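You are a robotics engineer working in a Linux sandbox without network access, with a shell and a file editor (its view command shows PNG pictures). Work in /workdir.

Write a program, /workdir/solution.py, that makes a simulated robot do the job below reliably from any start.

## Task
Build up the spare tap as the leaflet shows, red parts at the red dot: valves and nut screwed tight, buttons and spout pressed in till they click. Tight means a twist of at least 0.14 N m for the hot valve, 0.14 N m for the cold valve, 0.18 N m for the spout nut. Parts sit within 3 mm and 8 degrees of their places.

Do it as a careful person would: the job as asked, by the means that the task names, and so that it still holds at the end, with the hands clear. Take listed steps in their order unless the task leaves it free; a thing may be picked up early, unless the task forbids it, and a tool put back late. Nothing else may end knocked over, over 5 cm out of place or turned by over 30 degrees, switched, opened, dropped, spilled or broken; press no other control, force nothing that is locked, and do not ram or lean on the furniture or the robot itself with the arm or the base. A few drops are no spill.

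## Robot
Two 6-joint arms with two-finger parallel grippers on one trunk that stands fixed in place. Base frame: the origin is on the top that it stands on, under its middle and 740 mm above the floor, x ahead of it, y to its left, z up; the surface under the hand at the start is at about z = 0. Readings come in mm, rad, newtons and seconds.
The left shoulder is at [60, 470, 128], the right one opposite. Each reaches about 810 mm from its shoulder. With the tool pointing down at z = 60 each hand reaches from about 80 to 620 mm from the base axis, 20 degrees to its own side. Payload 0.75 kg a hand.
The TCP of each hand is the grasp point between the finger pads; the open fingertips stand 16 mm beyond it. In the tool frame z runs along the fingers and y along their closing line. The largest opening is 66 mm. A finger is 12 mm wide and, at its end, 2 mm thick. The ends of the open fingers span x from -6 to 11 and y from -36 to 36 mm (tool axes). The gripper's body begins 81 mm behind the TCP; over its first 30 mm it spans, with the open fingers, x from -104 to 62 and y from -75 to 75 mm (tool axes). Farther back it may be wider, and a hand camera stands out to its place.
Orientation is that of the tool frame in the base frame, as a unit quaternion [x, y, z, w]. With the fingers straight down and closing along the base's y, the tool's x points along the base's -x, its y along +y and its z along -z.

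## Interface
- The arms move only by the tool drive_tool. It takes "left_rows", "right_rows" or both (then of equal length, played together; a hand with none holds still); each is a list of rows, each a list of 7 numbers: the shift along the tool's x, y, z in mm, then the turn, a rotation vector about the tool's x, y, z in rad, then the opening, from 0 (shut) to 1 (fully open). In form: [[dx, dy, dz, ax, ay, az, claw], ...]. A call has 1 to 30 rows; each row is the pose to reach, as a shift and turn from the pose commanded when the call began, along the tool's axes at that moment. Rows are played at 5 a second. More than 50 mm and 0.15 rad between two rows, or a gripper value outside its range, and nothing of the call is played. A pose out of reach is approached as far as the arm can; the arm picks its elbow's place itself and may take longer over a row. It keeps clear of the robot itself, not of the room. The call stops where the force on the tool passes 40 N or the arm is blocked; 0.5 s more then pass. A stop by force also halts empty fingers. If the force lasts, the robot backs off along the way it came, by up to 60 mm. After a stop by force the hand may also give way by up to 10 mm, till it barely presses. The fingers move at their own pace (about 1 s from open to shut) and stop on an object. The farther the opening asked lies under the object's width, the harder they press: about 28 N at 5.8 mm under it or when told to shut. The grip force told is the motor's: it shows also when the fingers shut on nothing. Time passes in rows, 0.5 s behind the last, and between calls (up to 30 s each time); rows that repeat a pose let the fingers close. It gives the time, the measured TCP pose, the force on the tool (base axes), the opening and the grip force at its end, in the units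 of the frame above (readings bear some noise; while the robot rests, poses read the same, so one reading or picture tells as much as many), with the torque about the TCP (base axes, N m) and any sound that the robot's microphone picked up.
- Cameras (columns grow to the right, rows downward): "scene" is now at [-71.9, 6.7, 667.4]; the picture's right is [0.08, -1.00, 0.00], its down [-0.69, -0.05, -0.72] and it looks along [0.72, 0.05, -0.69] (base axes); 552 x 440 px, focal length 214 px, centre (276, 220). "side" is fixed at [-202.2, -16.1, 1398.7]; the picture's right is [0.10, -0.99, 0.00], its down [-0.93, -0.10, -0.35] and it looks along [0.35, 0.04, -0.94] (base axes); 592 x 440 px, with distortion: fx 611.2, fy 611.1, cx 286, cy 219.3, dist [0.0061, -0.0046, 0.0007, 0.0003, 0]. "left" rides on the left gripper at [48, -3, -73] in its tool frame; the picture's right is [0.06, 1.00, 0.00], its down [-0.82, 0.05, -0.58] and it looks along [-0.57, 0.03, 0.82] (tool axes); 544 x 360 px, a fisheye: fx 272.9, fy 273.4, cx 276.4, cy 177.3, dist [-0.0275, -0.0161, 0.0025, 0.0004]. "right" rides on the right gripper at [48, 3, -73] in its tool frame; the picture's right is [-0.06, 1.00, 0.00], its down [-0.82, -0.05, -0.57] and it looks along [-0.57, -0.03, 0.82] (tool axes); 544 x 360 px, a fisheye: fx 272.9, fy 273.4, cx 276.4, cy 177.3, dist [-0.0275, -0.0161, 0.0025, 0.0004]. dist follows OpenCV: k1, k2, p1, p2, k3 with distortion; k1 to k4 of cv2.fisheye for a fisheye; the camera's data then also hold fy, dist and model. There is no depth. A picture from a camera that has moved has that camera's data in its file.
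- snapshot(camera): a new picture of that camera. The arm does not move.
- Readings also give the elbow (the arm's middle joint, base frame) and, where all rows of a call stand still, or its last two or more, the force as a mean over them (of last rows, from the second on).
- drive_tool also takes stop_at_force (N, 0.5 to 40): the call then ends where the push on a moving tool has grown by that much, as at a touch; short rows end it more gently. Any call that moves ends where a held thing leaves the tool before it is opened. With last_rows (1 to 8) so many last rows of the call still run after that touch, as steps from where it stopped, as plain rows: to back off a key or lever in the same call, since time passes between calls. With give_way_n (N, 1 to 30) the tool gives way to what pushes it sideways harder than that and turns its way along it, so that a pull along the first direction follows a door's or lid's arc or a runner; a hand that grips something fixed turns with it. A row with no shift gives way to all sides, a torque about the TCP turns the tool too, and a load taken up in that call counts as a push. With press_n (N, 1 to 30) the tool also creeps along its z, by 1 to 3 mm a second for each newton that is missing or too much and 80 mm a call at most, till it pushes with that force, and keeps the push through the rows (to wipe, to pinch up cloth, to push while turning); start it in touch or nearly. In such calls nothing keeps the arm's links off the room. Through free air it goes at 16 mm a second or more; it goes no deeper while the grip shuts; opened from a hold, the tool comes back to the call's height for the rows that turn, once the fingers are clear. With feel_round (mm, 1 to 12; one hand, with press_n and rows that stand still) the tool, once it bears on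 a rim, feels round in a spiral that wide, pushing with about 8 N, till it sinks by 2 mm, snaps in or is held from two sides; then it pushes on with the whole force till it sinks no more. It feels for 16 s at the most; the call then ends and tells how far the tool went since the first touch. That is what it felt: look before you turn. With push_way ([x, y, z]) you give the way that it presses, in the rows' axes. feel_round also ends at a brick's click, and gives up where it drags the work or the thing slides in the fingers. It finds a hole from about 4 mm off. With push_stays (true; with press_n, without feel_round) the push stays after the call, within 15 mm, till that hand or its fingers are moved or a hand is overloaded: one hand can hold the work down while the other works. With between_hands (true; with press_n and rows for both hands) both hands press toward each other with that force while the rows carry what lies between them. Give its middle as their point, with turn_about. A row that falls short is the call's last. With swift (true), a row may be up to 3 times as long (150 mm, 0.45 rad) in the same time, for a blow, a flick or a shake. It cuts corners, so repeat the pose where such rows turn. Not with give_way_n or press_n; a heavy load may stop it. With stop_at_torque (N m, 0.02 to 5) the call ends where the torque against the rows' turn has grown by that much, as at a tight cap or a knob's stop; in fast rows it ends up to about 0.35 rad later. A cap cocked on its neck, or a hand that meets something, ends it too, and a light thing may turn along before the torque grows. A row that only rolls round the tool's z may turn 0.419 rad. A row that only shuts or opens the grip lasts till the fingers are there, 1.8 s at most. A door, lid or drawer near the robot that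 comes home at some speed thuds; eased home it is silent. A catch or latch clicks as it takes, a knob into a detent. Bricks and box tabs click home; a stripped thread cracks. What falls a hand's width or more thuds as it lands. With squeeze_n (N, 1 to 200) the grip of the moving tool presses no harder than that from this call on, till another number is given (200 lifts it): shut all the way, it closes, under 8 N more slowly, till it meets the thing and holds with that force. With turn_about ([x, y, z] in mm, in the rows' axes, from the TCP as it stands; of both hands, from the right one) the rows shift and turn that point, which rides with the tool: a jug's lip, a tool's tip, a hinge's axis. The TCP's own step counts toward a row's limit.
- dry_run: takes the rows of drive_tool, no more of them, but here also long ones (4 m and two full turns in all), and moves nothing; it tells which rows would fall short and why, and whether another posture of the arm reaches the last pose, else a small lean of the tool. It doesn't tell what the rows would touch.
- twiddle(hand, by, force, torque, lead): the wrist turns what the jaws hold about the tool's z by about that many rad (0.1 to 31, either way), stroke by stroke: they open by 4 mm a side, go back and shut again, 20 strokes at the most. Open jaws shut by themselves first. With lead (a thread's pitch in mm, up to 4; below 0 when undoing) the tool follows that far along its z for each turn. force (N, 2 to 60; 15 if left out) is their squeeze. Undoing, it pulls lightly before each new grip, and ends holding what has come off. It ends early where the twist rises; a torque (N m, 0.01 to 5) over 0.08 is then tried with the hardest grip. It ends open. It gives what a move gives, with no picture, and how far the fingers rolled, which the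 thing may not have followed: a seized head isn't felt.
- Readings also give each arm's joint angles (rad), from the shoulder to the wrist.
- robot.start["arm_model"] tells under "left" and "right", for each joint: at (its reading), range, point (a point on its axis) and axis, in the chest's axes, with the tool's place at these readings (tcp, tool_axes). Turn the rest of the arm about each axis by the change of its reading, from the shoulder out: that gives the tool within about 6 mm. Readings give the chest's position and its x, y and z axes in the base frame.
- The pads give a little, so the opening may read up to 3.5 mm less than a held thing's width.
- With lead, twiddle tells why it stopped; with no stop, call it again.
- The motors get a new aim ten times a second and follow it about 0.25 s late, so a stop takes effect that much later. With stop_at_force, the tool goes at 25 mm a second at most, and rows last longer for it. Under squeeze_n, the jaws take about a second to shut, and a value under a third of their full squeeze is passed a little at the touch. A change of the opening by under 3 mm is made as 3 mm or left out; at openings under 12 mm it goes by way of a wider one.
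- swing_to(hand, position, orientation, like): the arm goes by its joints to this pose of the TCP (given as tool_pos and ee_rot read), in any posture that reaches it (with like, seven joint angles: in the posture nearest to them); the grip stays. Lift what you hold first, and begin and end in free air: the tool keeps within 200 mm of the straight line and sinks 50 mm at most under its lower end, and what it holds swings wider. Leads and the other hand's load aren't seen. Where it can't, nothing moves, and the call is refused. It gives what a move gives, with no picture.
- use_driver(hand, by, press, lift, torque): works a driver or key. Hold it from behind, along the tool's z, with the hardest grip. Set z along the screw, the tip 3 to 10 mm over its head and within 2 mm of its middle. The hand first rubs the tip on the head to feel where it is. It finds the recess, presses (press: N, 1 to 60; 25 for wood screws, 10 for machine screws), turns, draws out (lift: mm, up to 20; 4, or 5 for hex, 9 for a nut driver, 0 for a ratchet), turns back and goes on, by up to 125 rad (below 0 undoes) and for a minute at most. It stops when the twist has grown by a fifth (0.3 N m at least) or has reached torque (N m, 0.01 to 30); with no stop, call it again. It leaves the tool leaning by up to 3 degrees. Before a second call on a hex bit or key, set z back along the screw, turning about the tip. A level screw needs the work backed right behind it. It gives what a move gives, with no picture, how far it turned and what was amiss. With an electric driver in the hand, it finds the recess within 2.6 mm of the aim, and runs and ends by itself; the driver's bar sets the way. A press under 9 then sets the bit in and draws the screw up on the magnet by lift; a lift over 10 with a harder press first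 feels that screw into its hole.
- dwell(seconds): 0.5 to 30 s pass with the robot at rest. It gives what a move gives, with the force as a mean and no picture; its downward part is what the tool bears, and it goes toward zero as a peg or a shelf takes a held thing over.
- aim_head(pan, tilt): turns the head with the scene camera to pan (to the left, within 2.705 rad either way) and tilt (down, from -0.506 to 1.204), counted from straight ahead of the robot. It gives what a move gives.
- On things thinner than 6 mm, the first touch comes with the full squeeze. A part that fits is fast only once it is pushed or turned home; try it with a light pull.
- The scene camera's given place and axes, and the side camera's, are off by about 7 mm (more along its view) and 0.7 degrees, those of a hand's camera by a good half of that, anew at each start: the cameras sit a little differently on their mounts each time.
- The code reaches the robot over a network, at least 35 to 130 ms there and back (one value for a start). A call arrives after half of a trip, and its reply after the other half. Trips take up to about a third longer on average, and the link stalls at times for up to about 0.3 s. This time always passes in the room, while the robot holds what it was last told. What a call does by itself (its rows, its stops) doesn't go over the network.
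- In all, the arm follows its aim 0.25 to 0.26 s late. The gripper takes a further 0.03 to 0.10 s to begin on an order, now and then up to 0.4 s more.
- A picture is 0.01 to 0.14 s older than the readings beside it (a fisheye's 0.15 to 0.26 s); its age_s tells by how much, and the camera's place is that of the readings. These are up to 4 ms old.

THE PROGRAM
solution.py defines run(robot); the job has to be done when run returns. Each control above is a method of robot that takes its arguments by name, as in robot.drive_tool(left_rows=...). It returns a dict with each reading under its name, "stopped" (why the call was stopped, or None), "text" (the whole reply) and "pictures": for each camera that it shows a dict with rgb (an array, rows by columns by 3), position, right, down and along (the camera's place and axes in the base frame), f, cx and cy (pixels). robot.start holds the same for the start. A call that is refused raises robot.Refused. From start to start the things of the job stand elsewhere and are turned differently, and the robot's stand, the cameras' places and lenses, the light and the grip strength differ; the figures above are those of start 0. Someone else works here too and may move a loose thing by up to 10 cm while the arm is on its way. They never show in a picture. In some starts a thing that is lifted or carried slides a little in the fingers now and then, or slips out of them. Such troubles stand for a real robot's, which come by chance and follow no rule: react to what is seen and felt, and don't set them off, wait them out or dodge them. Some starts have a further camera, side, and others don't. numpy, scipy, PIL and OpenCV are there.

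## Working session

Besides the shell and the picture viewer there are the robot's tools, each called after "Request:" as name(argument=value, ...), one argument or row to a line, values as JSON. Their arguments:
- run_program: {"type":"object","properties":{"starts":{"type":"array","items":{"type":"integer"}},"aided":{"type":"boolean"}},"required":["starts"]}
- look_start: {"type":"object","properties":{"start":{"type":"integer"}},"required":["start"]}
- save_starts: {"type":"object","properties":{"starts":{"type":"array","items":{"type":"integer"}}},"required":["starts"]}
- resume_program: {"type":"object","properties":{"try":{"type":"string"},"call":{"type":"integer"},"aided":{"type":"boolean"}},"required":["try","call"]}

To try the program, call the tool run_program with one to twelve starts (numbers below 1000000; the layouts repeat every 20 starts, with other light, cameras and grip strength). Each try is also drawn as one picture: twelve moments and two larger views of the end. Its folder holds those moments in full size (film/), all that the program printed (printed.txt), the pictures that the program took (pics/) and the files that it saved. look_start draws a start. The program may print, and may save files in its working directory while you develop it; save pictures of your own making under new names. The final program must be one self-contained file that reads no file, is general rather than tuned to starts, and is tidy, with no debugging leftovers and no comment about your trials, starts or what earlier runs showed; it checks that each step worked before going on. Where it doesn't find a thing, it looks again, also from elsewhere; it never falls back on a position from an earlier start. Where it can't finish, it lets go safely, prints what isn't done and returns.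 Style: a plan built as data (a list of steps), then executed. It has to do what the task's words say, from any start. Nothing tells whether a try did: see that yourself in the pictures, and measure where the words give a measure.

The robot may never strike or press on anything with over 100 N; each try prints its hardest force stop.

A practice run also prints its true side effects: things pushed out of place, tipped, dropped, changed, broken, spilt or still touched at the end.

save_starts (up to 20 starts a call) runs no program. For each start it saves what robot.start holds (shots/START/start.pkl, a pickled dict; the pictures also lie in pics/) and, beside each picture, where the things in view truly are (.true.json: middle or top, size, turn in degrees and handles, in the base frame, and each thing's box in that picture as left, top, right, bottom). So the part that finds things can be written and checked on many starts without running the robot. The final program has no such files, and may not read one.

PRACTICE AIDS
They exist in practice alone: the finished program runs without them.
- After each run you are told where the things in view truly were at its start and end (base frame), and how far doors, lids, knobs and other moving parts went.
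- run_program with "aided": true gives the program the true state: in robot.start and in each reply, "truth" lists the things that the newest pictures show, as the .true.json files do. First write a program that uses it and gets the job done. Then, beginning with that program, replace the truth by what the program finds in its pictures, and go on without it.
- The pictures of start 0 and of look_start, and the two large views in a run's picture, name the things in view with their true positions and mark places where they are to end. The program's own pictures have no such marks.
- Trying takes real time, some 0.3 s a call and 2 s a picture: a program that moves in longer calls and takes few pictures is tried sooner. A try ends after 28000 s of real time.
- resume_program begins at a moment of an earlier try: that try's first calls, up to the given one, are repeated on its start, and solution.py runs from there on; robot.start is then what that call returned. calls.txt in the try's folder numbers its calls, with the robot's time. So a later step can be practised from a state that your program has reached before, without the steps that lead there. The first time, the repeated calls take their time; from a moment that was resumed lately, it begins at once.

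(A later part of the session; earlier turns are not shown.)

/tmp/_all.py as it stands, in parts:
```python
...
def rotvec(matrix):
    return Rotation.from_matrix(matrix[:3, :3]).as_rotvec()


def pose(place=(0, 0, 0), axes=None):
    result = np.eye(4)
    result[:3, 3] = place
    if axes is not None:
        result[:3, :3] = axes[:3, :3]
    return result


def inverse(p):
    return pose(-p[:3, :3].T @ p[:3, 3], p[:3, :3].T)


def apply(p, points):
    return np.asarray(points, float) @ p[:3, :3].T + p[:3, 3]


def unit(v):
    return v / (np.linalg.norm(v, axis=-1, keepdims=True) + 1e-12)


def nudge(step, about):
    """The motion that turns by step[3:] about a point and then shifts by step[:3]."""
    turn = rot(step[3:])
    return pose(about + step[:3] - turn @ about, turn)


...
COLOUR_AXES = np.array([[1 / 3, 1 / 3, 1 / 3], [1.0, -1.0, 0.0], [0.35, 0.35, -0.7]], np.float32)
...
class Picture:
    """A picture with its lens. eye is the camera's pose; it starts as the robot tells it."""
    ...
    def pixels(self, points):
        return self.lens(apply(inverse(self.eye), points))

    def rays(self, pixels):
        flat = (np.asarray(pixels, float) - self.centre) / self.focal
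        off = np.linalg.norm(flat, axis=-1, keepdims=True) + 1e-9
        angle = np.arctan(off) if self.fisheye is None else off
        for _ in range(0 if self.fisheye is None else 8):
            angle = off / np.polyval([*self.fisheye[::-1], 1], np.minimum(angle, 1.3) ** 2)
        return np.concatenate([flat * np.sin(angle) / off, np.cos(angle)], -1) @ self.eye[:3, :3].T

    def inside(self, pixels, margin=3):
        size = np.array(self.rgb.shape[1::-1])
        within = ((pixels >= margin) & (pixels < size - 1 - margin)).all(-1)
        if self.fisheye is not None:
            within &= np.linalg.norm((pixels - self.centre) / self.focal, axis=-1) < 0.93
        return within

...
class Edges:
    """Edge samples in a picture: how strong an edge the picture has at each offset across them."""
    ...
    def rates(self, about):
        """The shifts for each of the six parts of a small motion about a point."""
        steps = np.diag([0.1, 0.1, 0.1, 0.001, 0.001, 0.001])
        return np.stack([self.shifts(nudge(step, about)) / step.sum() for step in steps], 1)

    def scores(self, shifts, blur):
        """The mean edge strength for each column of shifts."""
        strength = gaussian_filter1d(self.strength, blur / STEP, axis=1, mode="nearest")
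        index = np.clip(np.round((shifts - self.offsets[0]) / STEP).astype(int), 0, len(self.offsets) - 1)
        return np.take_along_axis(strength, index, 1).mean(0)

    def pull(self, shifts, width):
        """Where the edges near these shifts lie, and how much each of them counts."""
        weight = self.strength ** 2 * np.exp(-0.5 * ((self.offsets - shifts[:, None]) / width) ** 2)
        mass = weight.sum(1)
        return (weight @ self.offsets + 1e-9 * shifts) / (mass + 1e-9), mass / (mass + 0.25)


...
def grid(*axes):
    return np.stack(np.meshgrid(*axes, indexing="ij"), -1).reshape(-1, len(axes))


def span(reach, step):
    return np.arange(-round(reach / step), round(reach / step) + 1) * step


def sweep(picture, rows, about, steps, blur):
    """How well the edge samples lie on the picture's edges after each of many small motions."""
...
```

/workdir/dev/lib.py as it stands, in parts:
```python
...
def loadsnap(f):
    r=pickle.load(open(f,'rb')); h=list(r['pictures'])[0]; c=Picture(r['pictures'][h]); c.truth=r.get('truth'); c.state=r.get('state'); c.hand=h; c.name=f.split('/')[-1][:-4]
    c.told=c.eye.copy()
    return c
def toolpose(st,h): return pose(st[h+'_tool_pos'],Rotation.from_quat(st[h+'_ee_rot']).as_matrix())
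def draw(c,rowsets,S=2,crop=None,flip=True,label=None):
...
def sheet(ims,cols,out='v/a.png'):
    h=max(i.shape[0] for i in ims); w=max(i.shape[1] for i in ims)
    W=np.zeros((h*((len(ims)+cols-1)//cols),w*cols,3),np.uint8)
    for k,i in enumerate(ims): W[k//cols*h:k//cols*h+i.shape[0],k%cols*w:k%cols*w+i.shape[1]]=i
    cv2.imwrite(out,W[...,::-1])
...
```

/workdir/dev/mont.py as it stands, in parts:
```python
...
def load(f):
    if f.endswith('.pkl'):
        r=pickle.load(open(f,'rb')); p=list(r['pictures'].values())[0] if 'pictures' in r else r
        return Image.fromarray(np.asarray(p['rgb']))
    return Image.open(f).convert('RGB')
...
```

```bash
cd /workdir; ls start0/pics runs/004_start0 runs/002_start11 | head -120; cat solution.py | tail -40; python3 - <<'E'
import pickle
s=pickle.load(open('shots/0/start.pkl','rb'))
print(s['text'])
print(s.keys())
print(s['arm_model'])
E
```

```text
runs/002_start11:
pics

runs/004_start0:
calls.txt
film
film.png
log.pkl
pics
printed.txt
s000_left_leaf1.pkl
s001_left_leaf2.pkl
s002_left_leaf3.pkl
s003_left_leaf4.pkl
s004_left_port.pkl
s005_left_port.pkl
s006_left_port.pkl
s007_left_port.pkl
s008_left_port.pkl
s009_left_mid.pkl
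s010_left_mid.pkl
s011_left_mid.pkl
s012_left_body.pkl
s013_left_wash.pkl
s014_left_wash.pkl
s015_left_wash.pkl
s016_left_seal.pkl
s017_left_seal.pkl
s018_left_nut.pkl
s019_left_nut.pkl
s020_left_nut.pkl
s021_left_jump.pkl
s022_left_jump.pkl
s023_left_but.pkl
s024_left_but.pkl
s025_left_valve.pkl
s026_left_valve.pkl
s027_left_valve.pkl
s028_left_head.pkl
s029_left_head.pkl
s030_left_head.pkl
s031_left_shroud.pkl
s032_left_shroud.pkl
s033_left_shroud.pkl
s034_left_body.pkl
s035_right_spout.pkl
s036_right_spout.pkl
s037_right_spout.pkl
s038_right_spout.pkl
s039_left_gripper.pkl
s040_left_gripper.pkl
s041_left_gripper.pkl
s042_scene_.pkl
s043_side_.pkl
solution.py

start0/pics:
000_left.json
000_left.png
000_right.json
000_right.png
000_scene.json
000_scene.png
000_side.json
000_side.png
        return s.rec(s.r.drive_tool(**{h+'_rows':rows},**kw),'rel')
    def snap(s,c,tag=''):
        r=s.r.snapshot(camera=c)
        pickle.dump(r,open(f's{s.n:03d}_{c}_{tag}.pkl','wb')); s.n+=1
        return r
    def show(s,h,tag=''):
        p,R=s.pose(h); r=s.last
        print(tag,'t',r['t'],'p',p,'rot',np.degrees(Ro.from_matrix(R@DOWN.T).as_rotvec()),'F',r[h+'_ft_force'],'T',r[h+'_ft_torque'],'w',r[h+'_grip_width'],r[h+'_gripper_force'],r['stopped'])
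def run(robot):
    x=X(robot); h='left'
    def snap(tag):
        r=x.r.snapshot(camera=h); r['state']=x.log[-1][1]
        pickle.dump(r,open(f's{x.n:03d}_{h}_{tag}.pkl','wb')); x.n+=1
    x.go('right',[200,-330,260],DOWN)
    x.go(h,[325,55,150],DOWN,hold=2);x.show(h,'start')
    x.rec(robot.dwell(seconds=2)); x.show(h,'dwell')
    x.rec(robot.dwell(seconds=5)); x.show(h,'dwell')
    for ax,name in [((0.8,0.6,0),'tang'),((0.6,-0.8,0),'rad'),((0,0,1),'z')]:
        ax=np.array(ax); p0=x.pose(h)[0]; c=0; out=[]
        for d in [1]*7+[-1]*14+[1]*7:
            c+=d; x.rel(h,ax*d); p=x.pose(h)[0]-p0
            out.append((c,p@np.array([0.8,0.6,0]),p@np.array([0.6,-0.8,0]),p[2]))
        print(name); print(np.array(out).T)
    # dither
    def dither(d,amp,n=8):
        p0,R0=x.pose(h); rows=[]
        for i in range(n):
            a=amp*(1-i/n)*(-1)**i
            rows.append([*map(float,R0.T@(np.array(d)+a*np.array([0.8,0.6,1.0]))),0,0,0,1])
        rows.append([*map(float,R0.T@np.array(d,float)),0,0,0,1])
        x.rec(robot.drive_tool(left_rows=rows))
    for d in [(0,0,0),(0,0,0),(0.5,0,0),(0.5,0,0),(0,0.5,0),(0,-0.5,0),(0,0,1),(-1,0,-1)]:
        dither(d,6); x.show(h,'dither'+str(d))
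    x.go(h,[230,200,150],DOWN,hold=2)
    for c in [1,0.75,0.5,0.3,0.15,0.0]:
        x.rel(h,(0,0,0),claw=c,hold=5); x.show(h,'claw%g'%c); snap('claw')
    x.rel(h,(0,0,0),claw=1,hold=5)
    for yaw in [0,-40,-80,-120,-80,-40,0,40,80,120]:
        x.go(h,[260,60,170],Rz(np.radians(yaw))@DOWN,hold=3); x.show(h,'yaw'); snap('yaw')
    pickle.dump(x.log,open('log.pkl','wb'))
t: 0.0
left_tool_pos: [332.5, 117.6, 252.9]
left_ee_rot: [0.003, 1.0, 0.007, -0.005]
left_ft_force: [0.4, -0.4, -0.4]
left_ft_torque: [-0.02, -0.03, 0.0]
left_grip_width: 66.0
left_gripper_force: 0.0
left_joint angles: [0.913, 0.335, 0.0, 1.031, 0.0, 1.792, 0.908]
left_elbow: [155.1, 347.0, 392.2]
right_tool_pos: [333.5, -113.5, 252.6]
right_ee_rot: [-0.003, 1.0, -0.006, -0.006]
right_ft_force: [0.3, -0.5, 0.2]
right_ft_torque: [0.01, 0.01, 0.02]
right_grip_width: 66.0
right_gripper_force: 0.1
right_joint angles: [0.915, 0.353, 0.0, 1.005, 0.003, 1.801, 0.909]
right_elbow: [156.9, -344.1, 388.9]
chest position: [0.0, 0.0, 127.8]
chest axes: [[1.0, 0.0, 0.0], [0.0, 1.0, 0.0], [0.0, 0.0, 1.0]]
head pan, tilt: [0.075, 0.761]
dict_keys(['stopped', 'text', 't', 'left_tool_pos', 'left_ee_rot', 'left_ft_force', 'left_ft_torque', 'left_grip_width', 'left_gripper_force', 'left_joint angles', 'left_elbow', 'right_tool_pos', 'right_ee_rot', 'right_ft_force', 'right_ft_torque', 'right_grip_width', 'right_gripper_force', 'right_joint angles', 'right_elbow', 'chest position', 'chest axes', 'head pan, tilt', 'pictures', 'arm_model'])
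{'left': {'at': [0.91263, 0.3351, 0.0, 1.03132, 0.00017, 1.79228, 0.90705], 'range': [[-3.05433, 3.05433], [-1.81514, 1.22173], [0.0, 0.0], [0.03491, 3.10669], [-3.05433, 3.05433], [-1.8326, 2.19911], [-3.05433, 3.05433]], 'point': [[60.0, 470.0, -48.0], [60.0, 470.0, 0.0], [60.0, 470.0, 0.0], [154.7, 347.4, 263.8], [274.5, 192.5, 304.3], [334.4, 115.0, 324.6], [333.3, 116.4, 219.9]], 'axis': [[0.0, 0.0, -1.0], [0.7912, 0.6116, 0.0], [0.0, 0.0, 0.0], [0.7912, 0.6116, 0.0], [-0.5989, 0.7747, -0.2029], [0.7912, 0.6116, -0.0002], [0.0106, -0.0135, 0.9999]], 'slides': [False, False, False, False, False, False, False], 'tcp': [332.4, 117.7, 124.9], 'tool_axes': [[-0.9999, 0.0047, 0.0099], [0.0049, 0.9999, 0.0134], [-0.0098, 0.0135, -0.9999]]}, 'right': {'at': [0.91508, 0.35256, 0.0, 1.00548, 0.00332, 1.80101, 0.90879], 'range': [[-3.05433, 3.05433], [-1.81514, 1.22173], [0.0, 0.0], [0.03491, 3.10669], [-3.05433, 3.05433], [-1.8326, 2.19911], [-3.05433, 3.05433]], 'point': [[60.0, -470.0, -48.0], [60.0, -470.0, 0.0], [60.0, -470.0, 0.0], [157.3, -343.6, 261.0], [276.5, -188.7, 303.3], [336.1, -111.2, 324.4], [334.7, -112.4, 219.6]], 'axis': [[0.0, 0.0, 1.0], [-0.7926, 0.6098, 0.0], [0.0, 0.0, 0.0], [-0.7926, 0.6098, 0.0], [0.596, 0.7747, 0.2112], [-0.793, 0.6092, 0.0032], [-0.0131, -0.0119, -0.9998]], 'slides': [False, False, False, False, False, False, False], 'tcp': [333.5, -113.6, 124.7], 'tool_axes': [[-0.9999, -0.006, 0.0124], [-0.0062, 0.9999, -0.0118], [-0.0123, -0.0119, -0.9999]]}}
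```

View /workdir/start0/pics/000_scene.png

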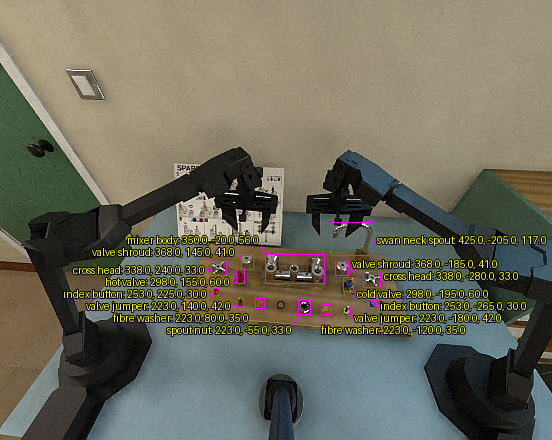

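View /workdir/start0/pics/000_left.png

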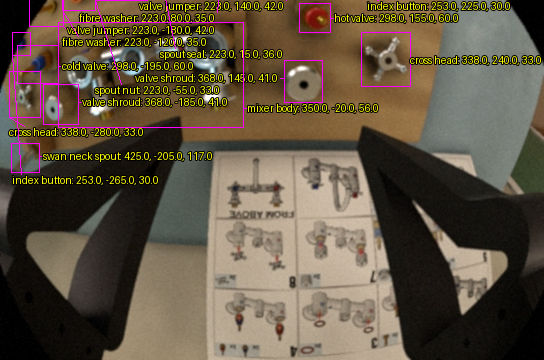

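```bash
cd /workdir; export OMP_NUM_THREADS=1 OPENBLAS_NUM_THREADS=1; cat > /tmp/t.py <<'E'
import sys; sys.path.insert(0,'dev')
from lib import *
fs=sorted(glob.glob('runs/004_start0/s0*.pkl'))
ims=[draw(loadsnap(fs[i]),[],S=1.25) for i in (4,10,13,18,25,28,31,35,37)]
sheet(ims,3)
E
python3 /tmp/t.py
```

```text
(no output)
```

View /workdir/v/a.png

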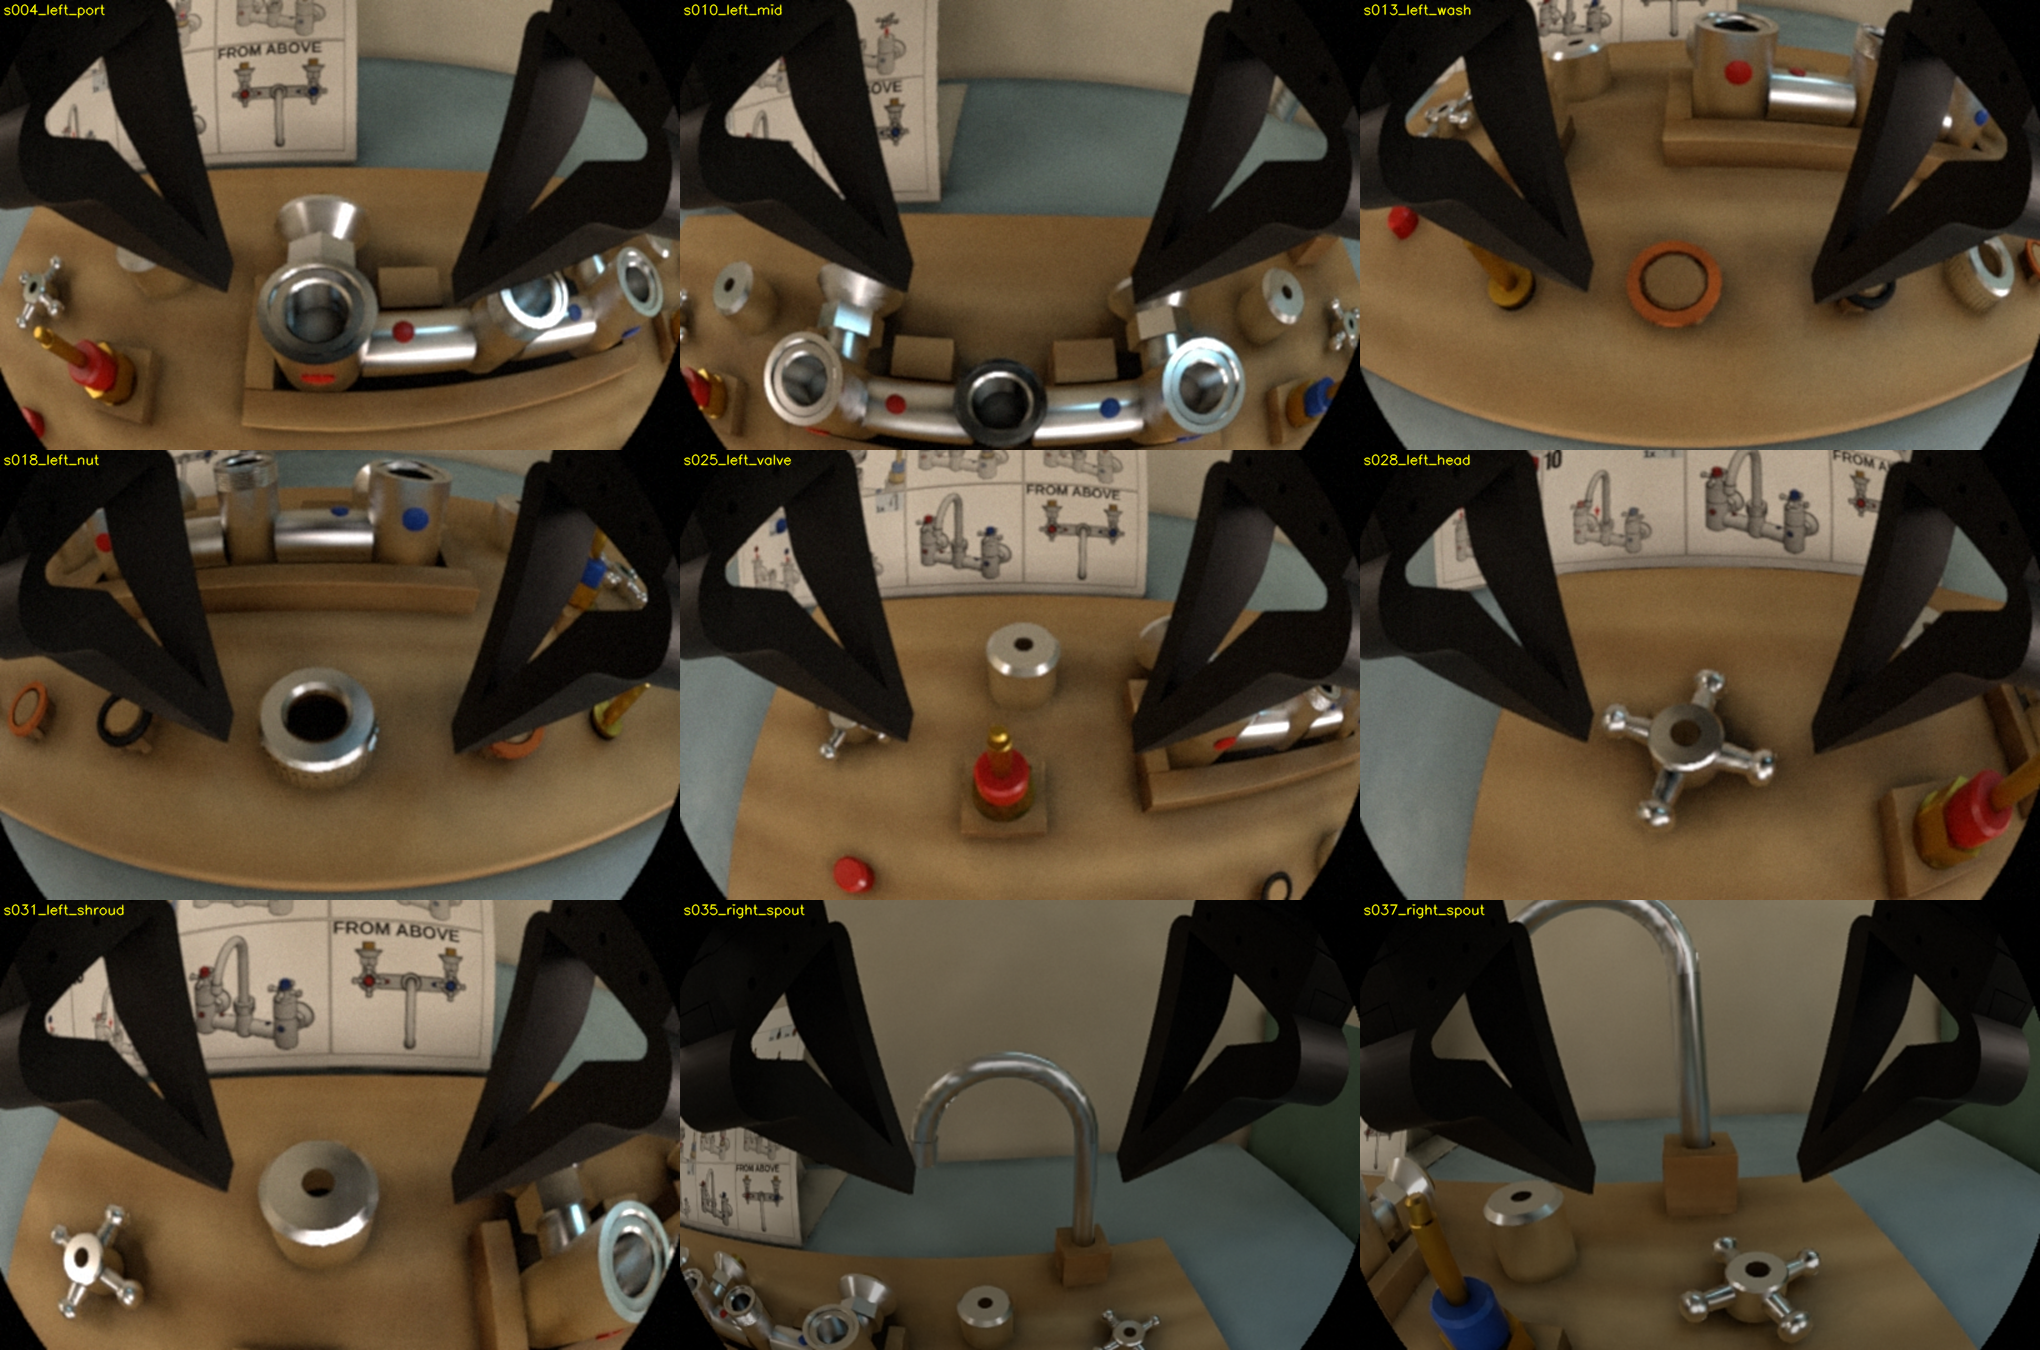

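```bash
cd /workdir; export OMP_NUM_THREADS=1 OPENBLAS_NUM_THREADS=1; cat > /tmp/t.py <<'E'
import sys; sys.path.insert(0,'dev')
from lib import *
fs=sorted(glob.glob('runs/005_start0/s0*.pkl'))
ims=[]
for i in (0,2,4,5):
    c=loadsnap(fs[i]); print(c.state['left_grip_width'])
    c.rgb=(255*np.clip(c.rgb/160.,0,1)**0.5).astype(np.uint8)
    im=draw(c,[],S=2,flip=False,crop=(20,80,524,360))
    for x in range(50,524,50): cv2.putText(im,str(x),((x-20)*2-10,im.shape[0]-3),0,0.4,(0,255,0)); cv2.line(im,((x-20)*2,im.shape[0]-15),((x-20)*2,im.shape[0]-25),(0,255,0))
    for y in range(100,360,50): cv2.putText(im,str(y),(0,(y-80)*2+4),0,0.4,(0,255,0))
    ims.append(im)
sheet(ims,2)
E
python3 /tmp/t.py
```

```text
66.0
33.0
9.9
0.0
```

View /workdir/v/a.png

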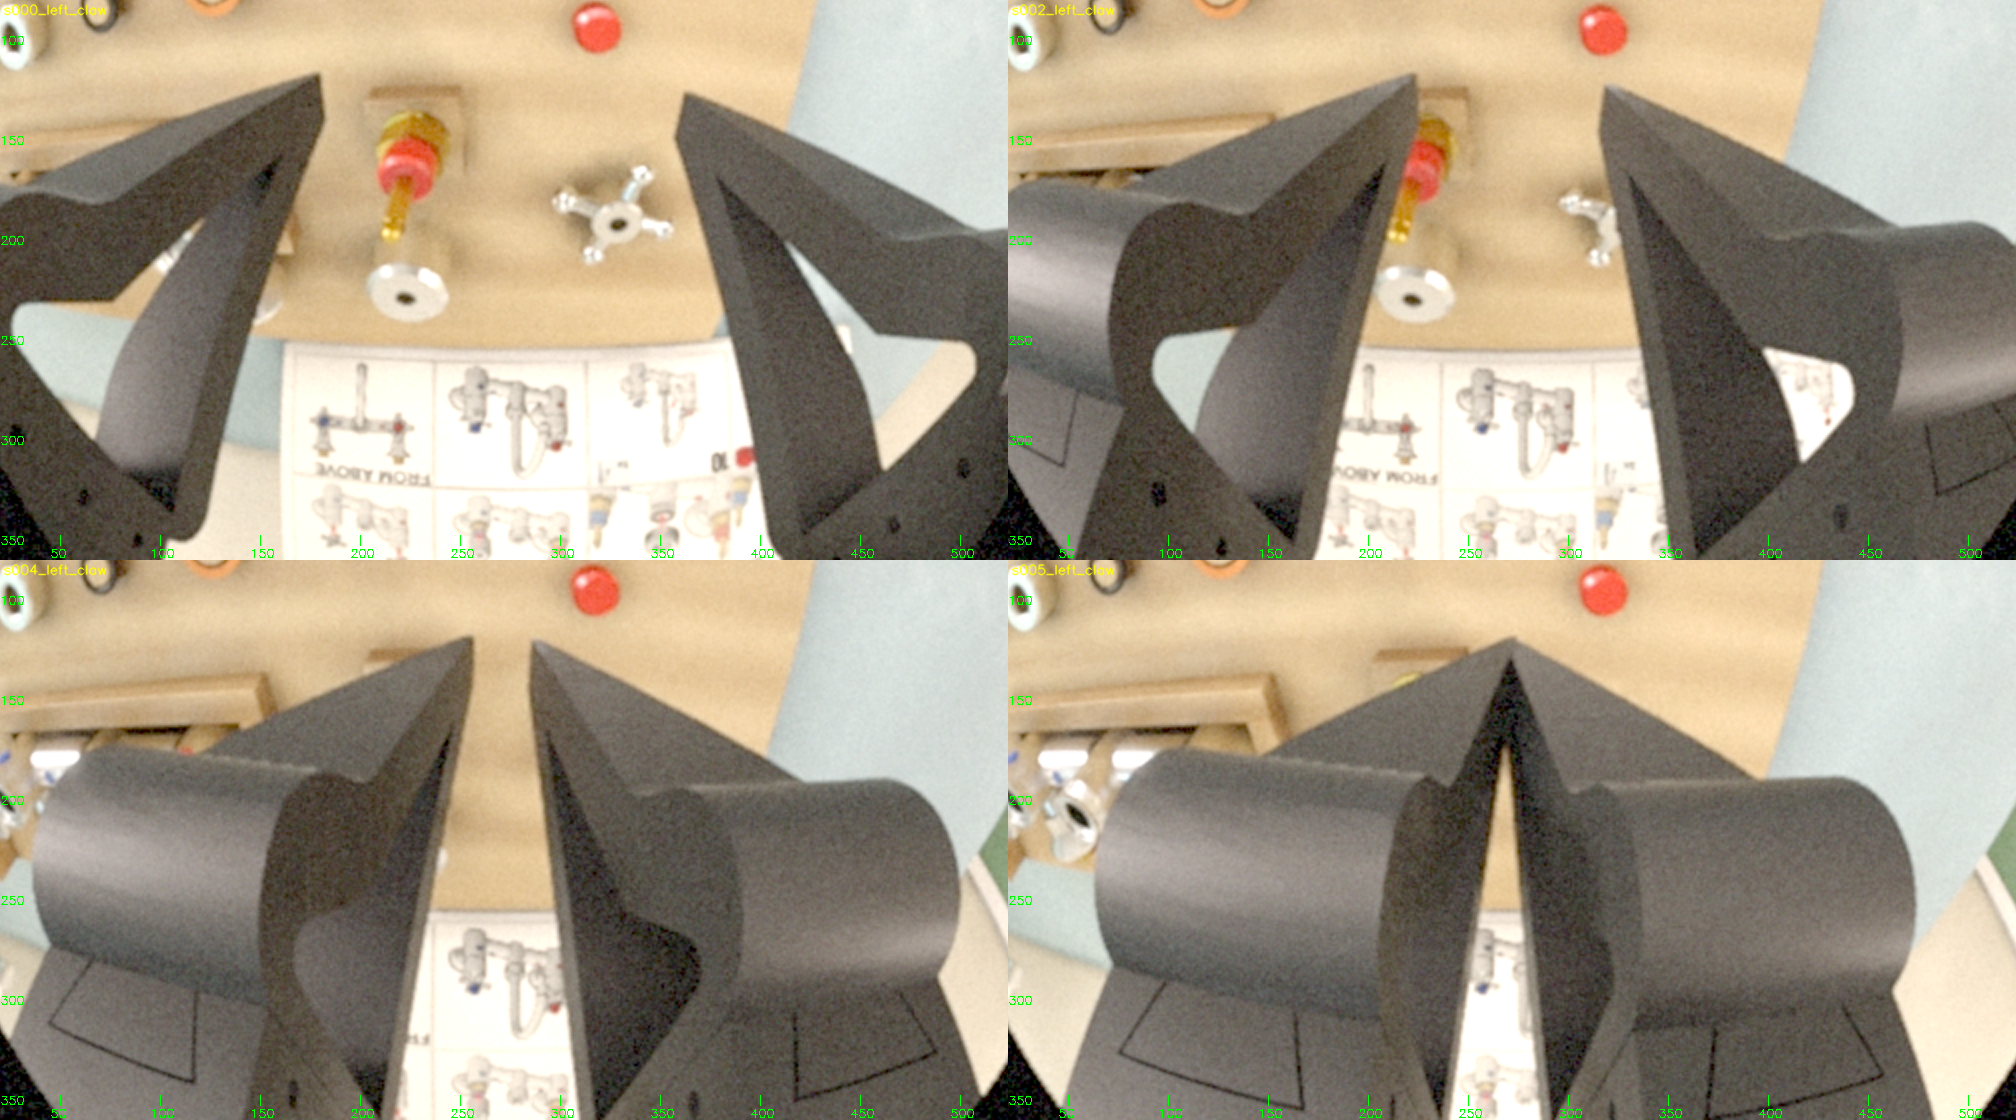

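```bash
cd /workdir; export OMP_NUM_THREADS=1 OPENBLAS_NUM_THREADS=1; cat > dev/fing2.py <<'E'
from lib import *
fs=sorted(glob.glob('runs/005_start0/s0*.pkl'))
cs=[loadsnap(f) for f in fs]
for c in cs: c.eye=inverse(toolpose(c.state,'left'))@c.told; c.w=c.state['left_grip_width']
mount=np.mean([c.eye for c in cs],0); mount=pose(mount[:3,3],Rotation.from_matrix(mount[:3,:3]).as_matrix())
print(mount)
for c in cs: c.eye=pose([-2.3,3.3,0])@mount
def px(p,k): return (np.array(p,float)-[1008*(k%2),560*(k//2)])/2+[20,80]-0.25
M={0:cs[0],1:cs[2],2:cs[4],3:cs[5]}
def tri(ka,pa,kb,pb,sb=1):
    a,b=M[ka],M[kb]; ea=a.eye[:3,3]-Y*a.w/2; eb=b.eye[:3,3]-sb*Y*b.w/2
    rb=b.rays(np.array([px(p,kb) for p in pb])); 
    if sb<0: rb=rb*[1,-1,1]; eb=eb*[1,-1,1]
    n=np.cross(*rb); out=[]
    for p in pa:
        r=a.rays(px(p,ka)); out.append(ea+r*((eb-ea)@n)/(r@n))
    return np.array(out)
print('tip',tri(0,[(685,93),(675,145)],0,[(320,73),(325,120)],-1))
print('inner',tri(0,[(675,145),(764,525)],0,[(325,120),(209,510)],-1))
print('outer',tri(0,[(688,93),(955,230)],3,[(1517,638),(1760,776)]))
print('outer',tri(0,[(688,93),(955,230)],0,[(316,73),(70,190)],-1))
print('win up',tri(0,[(788,243),(877,333)],0,[(202,218),(112,300)],-1))
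print('win top',tri(0,[(880,334),(958,339)],0,[(112,300),(30,302)],-1))
print('win low',tri(0,[(970,388),(885,468)],0,[(14,350),(96,440)],-1))
print('win low',tri(0,[(970,388),(885,468)],1,[(1850,412),(1802,460)]))
print('win far',tri(0,[(788,243),(850,340),(878,460)],0,[(202,218),(125,330)],-1))
print('cyl',tri(3,[(1620,783),(1840,777)],3,[(1420,770),(1185,750)],-1))
E
cd /workdir && PYTHONDONTWRITEBYTECODE=1 python3 dev/fing2.py
```

```text
[[  0.06  -0.82  -0.57  49.06]
 [  1.     0.05   0.04  -4.36]
 [ -0.    -0.58   0.82 -72.77]
 [  0.     0.     0.     1.  ]]
tip [[-21.22  27.47  87.73]
 [-20.96  13.78  50.69]]
inner [[-92.6   64.39 181.31]
 [-27.27   7.98 -49.56]]
outer [[  8.89   0.87  16.79]
 [ 15.37  27.6  -31.15]]
outer [[-71.99  75.46 208.07]
 [ 39.54 -19.89 -63.21]]
win up [[-12.92  23.5    0.53]
 [  5.8   12.15 -39.39]]
win top [[ 13.17   4.18 -45.57]
 [ 32.24 -12.35 -61.98]]
win low [[-68.52 129.71  -9.78]
 [-35.66  43.54 -41.4 ]]
win low [[ 18.58   5.97 -57.37]
 [  4.65   5.59 -56.74]]
win far [[-23.17  33.38  13.12]
 [  0.01  13.07 -35.39]
 [ 81.44 -66.25 -86.92]]
cyl [[ 42.87   0.36 -67.72]
 [ 49.91  -4.96 -77.13]]
```

```bash
cd /workdir; export OMP_NUM_THREADS=1 OPENBLAS_NUM_THREADS=1; python3 - <<'E'
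s=open('dev/fing2.py').read()
s=s[:s.index("print('tip'")]
s+='''
print('tip',tri(0,[(685,93),(675,145)],2,[(532,640),(529,690)]))
print('inner',tri(0,[(675,145),(764,525)],2,[(529,690),(575,1100)]))
print('outer',tri(0,[(688,93),(955,230)],3,[(1517,638),(1760,776)]))
print('win top',tri(0,[(880,334),(958,339)],1,[(1765,347),(1838,363)]))
print('win low',tri(0,[(970,388),(885,468)],1,[(1850,412),(1802,460)]))
print('win up',tri(0,[(788,243),(877,333)],1,[(1630,173),(1765,347)]))
print('win far',tri(0,[(860,360),(878,460)],1,[(1778,375),(1798,455)]))
'''
open('dev/fing2.py','w').write(s)
E
python3 dev/fing2.py
```

```text
[[  0.06  -0.82  -0.57  49.06]
 [  1.     0.05   0.04  -4.36]
 [ -0.    -0.58   0.82 -72.77]
 [  0.     0.     0.     1.  ]]
tip [[ 9.54 -0.37 15.1 ]
 [-1.23 -0.15 14.72]]
inner [[ -1.54   0.07  15.29]
 [-24.88   6.62 -50.31]]
outer [[  8.89   0.87  16.79]
 [ 15.37  27.6  -31.15]]
win top [[ 11.97   5.54 -44.6 ]
 [ 21.09   4.32 -53.69]]
win low [[ 18.58   5.97 -57.37]
 [  4.65   5.59 -56.74]]
win up [[  6.22   5.03 -22.98]
 [  9.6    7.86 -42.49]]
win far [[ -6.15  19.36 -34.45]
 [-17.88  25.94 -46.39]]
```

```bash
cd /workdir; export OMP_NUM_THREADS=1 OPENBLAS_NUM_THREADS=1; cat > dev/fing3.py <<'E'
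from lib import *
L0=np.array([[(9.5,0,15),(-1.2,0,15)],[(-1.5,0.07,15),(-23,6.1,-45)],[(8.9,0.9,16),(14,22,-21)],[(12.5,5.5,-45),(20,4.4,-52.7)],[(17.6,6,-57.4),(5.5,5.6,-56.7)],[(6.7,5.4,-26),(9.3,7.6,-41)]],float)
MINW=[5,5,-1,30,30,60]; N=[8,40,30,10,10,10]
def rows_of(L,w):
    out=[]
    for s in(1,-1):
        for (a,b),mw,n in zip(L,MINW,N):
            if w<mw: continue
            t=np.linspace(0.06,0.94,n)[:,None]; a=(a+Y*w/2)*[1,s,1]; b=(b+Y*w/2)*[1,s,1]
            out.append(np.stack([a+t*(b-a),np.tile(unit(b-a),(n,1)),np.zeros((n,3))],1))
    return np.concatenate(out)
def lin(c):
    sm=cv2.GaussianBlur(c.rgb.astype(np.float32),(0,0),0.6); c.tone=sm@COLOUR_AXES.T/np.percentile(sm,70)*0.5
groups=[]
cs=[loadsnap(f) for f in sorted(glob.glob('runs/005_start0/s0*.pkl'))[:6]]
for c in cs: c.eye=inverse(toolpose(c.state,'left'))@c.told; c.w=c.state['left_grip_width']
m=np.mean([c.eye for c in cs],0); m=pose(m[:3,3],Rotation.from_matrix(m[:3,:3]).as_matrix())
for c in cs: c.eye=m.copy(); c.m0=m
groups.append(cs)
for i in range(20):
    st=pickle.load(open(f'shots/{i}/start.pkl','rb'))
    for h in('left','right'):
        c=Picture(st['pictures'][h]); c.eye=inverse(toolpose(st,h))@c.eye; c.w=st[h+'_grip_width']; c.name=f'{i}{h}'; c.m0=c.eye.copy(); groups.append([c])
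TIP=np.array([0,0,10.])
for g in groups:
    c=g[0]; t0=time.time()
    for reach,step,blur,zmin in[(10,1.5,3,-15),(2,0.5,1.5,-100)]:
        rows=rows_of(L0,c.w); rows=rows[rows[:,0,2]>zmin]
        gr=grid(span(reach,step),span(reach,step),span(reach*1.2,step*1.5))@c.eye[:3,:3].T
        steps=np.c_[gr,0*gr]; sc=sweep(c,rows,TIP,steps,blur); c.eye=inverse(nudge(steps[sc.argmax()],TIP))@c.eye
    for d in g: d.eye=c.eye.copy(); lin(d)
L=L0.copy()
for widths,free in[((4,2.5),0),((2.5,1.5),1),((1.5,1),1),((1,0.8),1),((1,0.8),1)]:
    D=[]
    for g in groups:
        d=[]
        for c in g:
            rows=rows_of(L,c.w); ok=c.inside(c.pixels(rows[:,0])); E=Edges(c,rows[ok],10); J=E.rates(TIP); K=[]
            for k in range(L.size):
                L2=L.copy(); L2.flat[k]+=1e-3
                K.append(((c.pixels(rows_of(L2,c.w)[ok,0])-E.at)*E.across).sum(1)/1e-3*free)
            d.append((E,J,np.array(K).T))
        # prior on the mount
        c=g[0]; off=c.m0@inverse(c.eye)  # motion of points that undoes
        e=c.m0[:3,3]; x0=np.r_[-(apply(off,e)-e),-rotvec(off)]
        A=np.eye(6); A[:3,3:]=np.array([np.cross(a,e-TIP) for a in np.eye(3)]).T
        W=np.diag(1/np.array([3,3,3,.006,.006,.006])**2)
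        D.append((d,A.T@W@A,A.T@W@x0))
    mm=L.size; xs=np.zeros((len(groups),6)); y=np.zeros(mm)
    for w in widths:
        for it in range(4):
            H=np.eye(mm)/1.0**2; gg=np.zeros(mm); keep=[]
            for i,(d,pr,pg) in enumerate(D):
                A=pr.copy(); B=np.zeros((6,mm)); ga=pg.copy()
                for E,J,K in d:
                    a,wt=E.pull(J@xs[i]+K@y,w); wt=wt/(2*w)**2
                    A+=(J.T*wt)@J; B+=(J.T*wt)@K; ga+=(J.T*wt)@a; H+=(K.T*wt)@K; gg+=(K.T*wt)@a
                A=np.linalg.inv(A); H-=B.T@A@B; gg-=B.T@A@ga; keep.append((A,B,ga))
            y=np.linalg.solve(H,gg)
            for i,(A,B,ga) in enumerate(keep): xs[i]=A@(ga-B@y)
    L+=y.reshape(L.shape)
    for g,x,(d,_,_) in zip(groups,xs,D):
        for c,(E,J,K) in zip(g,d):
            c.eye=inverse(nudge(x,TIP))@c.eye; c.score=E.scores((J@x+K@y)[:,None],0.7)[0]
            a,wt=E.pull(J@x+K@y,1); c.rms=np.sqrt((wt*(a-J@x-K@y)**2).sum()/wt.sum())
    print(np.mean([g[0].score for g in groups]))
print(L)
dd=[]
for g in groups:
    c=g[0]; d=np.r_[c.eye[:3,3]-c.m0[:3,3],np.degrees(rotvec(c.eye@inverse(c.m0)))]; dd.append(d); print(c.name,'%.2f %.2f'%(c.score,c.rms),d)
print(np.mean(dd[1:],0),np.std(dd[1:],0)); print([c.rms for c in groups[0]])
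pickle.dump((L,groups[0][0].eye,groups[0][0].m0),open('dev/L.pkl','wb'))
sheet([draw(c,[rows_of(L,c.w)],S=1.2,flip=False) for c in groups[0][::2]+[groups[k][0] for k in(2,5,8,14,21,33)]],3)
E
time python3 dev/fing3.py
```

```text
0.5501702
0.64639896
0.64953935
0.65088403
0.6511352
[[[  9.5    0.08  15.69]
  [ -1.2    0.08  15.53]]

 [[ -0.76   0.1   14.74]
  [-22.24   5.98 -45.28]]

 [[  9.65   0.55  15.92]
  [ 17.4   17.2  -22.98]]

 [[ 12.39   5.75 -45.14]
  [ 19.81   6.7  -53.03]]

 [[ 17.59   7.62 -56.3 ]
  [  5.45   7.15 -56.51]]

 [[  8.05   4.04 -25.99]
  [ 10.08   6.58 -41.03]]]
s000_left_claw 0.64 0.10 [-2.08  3.26  0.26 -0.28 -0.17 -0.05]
0left 0.64 0.12 [-2.39  3.04  0.04 -0.26 -0.17  0.03]
0right 0.65 0.16 [ 4.62 -0.93 -5.38  0.07 -0.14 -0.06]
1left 0.66 0.11 [-4.31 -1.58  3.53 -0.06  0.    0.09]
1right 0.66 0.15 [-1.9  -6.71  6.53 -0.    0.18  0.01]
2left 0.66 0.16 [ 0.98 -0.5  -2.46 -0.14 -0.16 -0.25]
2right 0.66 0.15 [ 1.01 -1.76  2.36 -0.23  0.16  0.06]
3left 0.69 0.12 [-0.73  0.99 -0.46  0.12  0.3  -0.07]
3right 0.66 0.14 [ 2.68 -1.71 -0.56 -0.39  0.06  0.06]
4left 0.69 0.10 [-4.21 -0.05  3.74 -0.02 -0.03 -0.18]
4right 0.67 0.13 [ 0.28 -2.15 -0.04  0.16 -0.04 -0.19]
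5left 0.66 0.12 [ 3.92  4.1  -7.88 -0.22 -0.11  0.15]
5right 0.65 0.13 [ 3.27 -5.28 -4.56  0.03  0.2   0.04]
6left 0.66 0.16 [ 2.66  0.65 -5.01 -0.37  0.07 -0.15]
6right 0.63 0.13 [-1.22 -4.37 -1.74 -0.31 -0.07  0.24]
7left 0.65 0.17 [-0.44  1.59  3.59 -0.18  0.14 -0.1 ]
7right 0.65 0.16 [  1.93  -5.87 -10.46  -0.08  -0.22   0.03]
8left 0.67 0.12 [-1.7   0.08  2.31 -0.08 -0.05 -0.22]
8right 0.66 0.14 [ 0.27 -2.63  3.6  -0.25 -0.22 -0.05]
9left 0.66 0.13 [-0.99  5.03  3.66 -0.28 -0.08  0.11]
9right 0.67 0.13 [-2.38 -1.32  8.44 -0.08 -0.12 -0.02]
10left 0.63 0.14 [ 1.34 -0.64  0.96 -0.21 -0.04 -0.02]
10right 0.65 0.15 [ 1.25  0.36 -0.39  0.1   0.03 -0.07]
11left 0.64 0.13 [-0.57  1.95 -5.82  0.11  0.24 -0.12]
11right 0.64 0.15 [-3.5  -2.49 10.57  0.15 -0.29 -0.04]
12left 0.63 0.18 [-1.08  1.58  1.94  0.03  0.33 -0.01]
12right 0.65 0.15 [-2.26  0.57  6.85  0.33 -0.   -0.4 ]
13left 0.68 0.11 [-3.77  1.69 -1.89 -0.28  0.09  0.32]
13right 0.66 0.14 [-3.34 -3.47  4.27  0.   -0.23  0.21]
14left 0.63 0.12 [-2.96 -2.07 -4.22  0.02  0.14  0.1 ]
14right 0.65 0.20 [-6.25  0.49  3.61  0.36  0.13 -0.1 ]
15left 0.64 0.11 [-1.66  2.49  0.53 -0.11  0.16  0.12]
15right 0.64 0.16 [ 3.83  1.22 -0.54 -0.27 -0.14  0.26]
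16left 0.63 0.18 [ 1.13 -0.8  -0.74 -0.54  0.09  0.19]
16right 0.61 0.23 [ 4.27 -1.25 -4.06  0.16  0.03 -0.22]
17left 0.64 0.17 [ 2.28  2.68 -3.69 -0.42 -0.3  -0.02]
17right 0.62 0.19 [ 5.96 -3.05 -3.76 -0.42  0.12  0.26]
18left 0.63 0.12 [-2.32  2.27  2.25 -0.11  0.04 -0.04]
18right 0.63 0.15 [-1.82 -6.09 -5.72  0.04 -0.02 -0.09]
19left 0.66 0.11 [-1.    3.51  0.29 -0.03 -0.15  0.04]
19right 0.65 0.15 [ 2.32 -1.66 -0.56 -0.02  0.16 -0.  ]
[-0.17 -0.55 -0.02 -0.09  0.   -0.  ] [2.79 2.78 4.42 0.2  0.16 0.15]
[np.float64(0.10464600666346116), np.float64(0.10346436919877453), np.float64(0.15230328110426677), np.float64(0.1779608773642799), np.float64(0.2168514578419447), np.float64(0.49994954630472627)]
real	0m12.225s
user	0m11.510s
sys	0m0.664s
```

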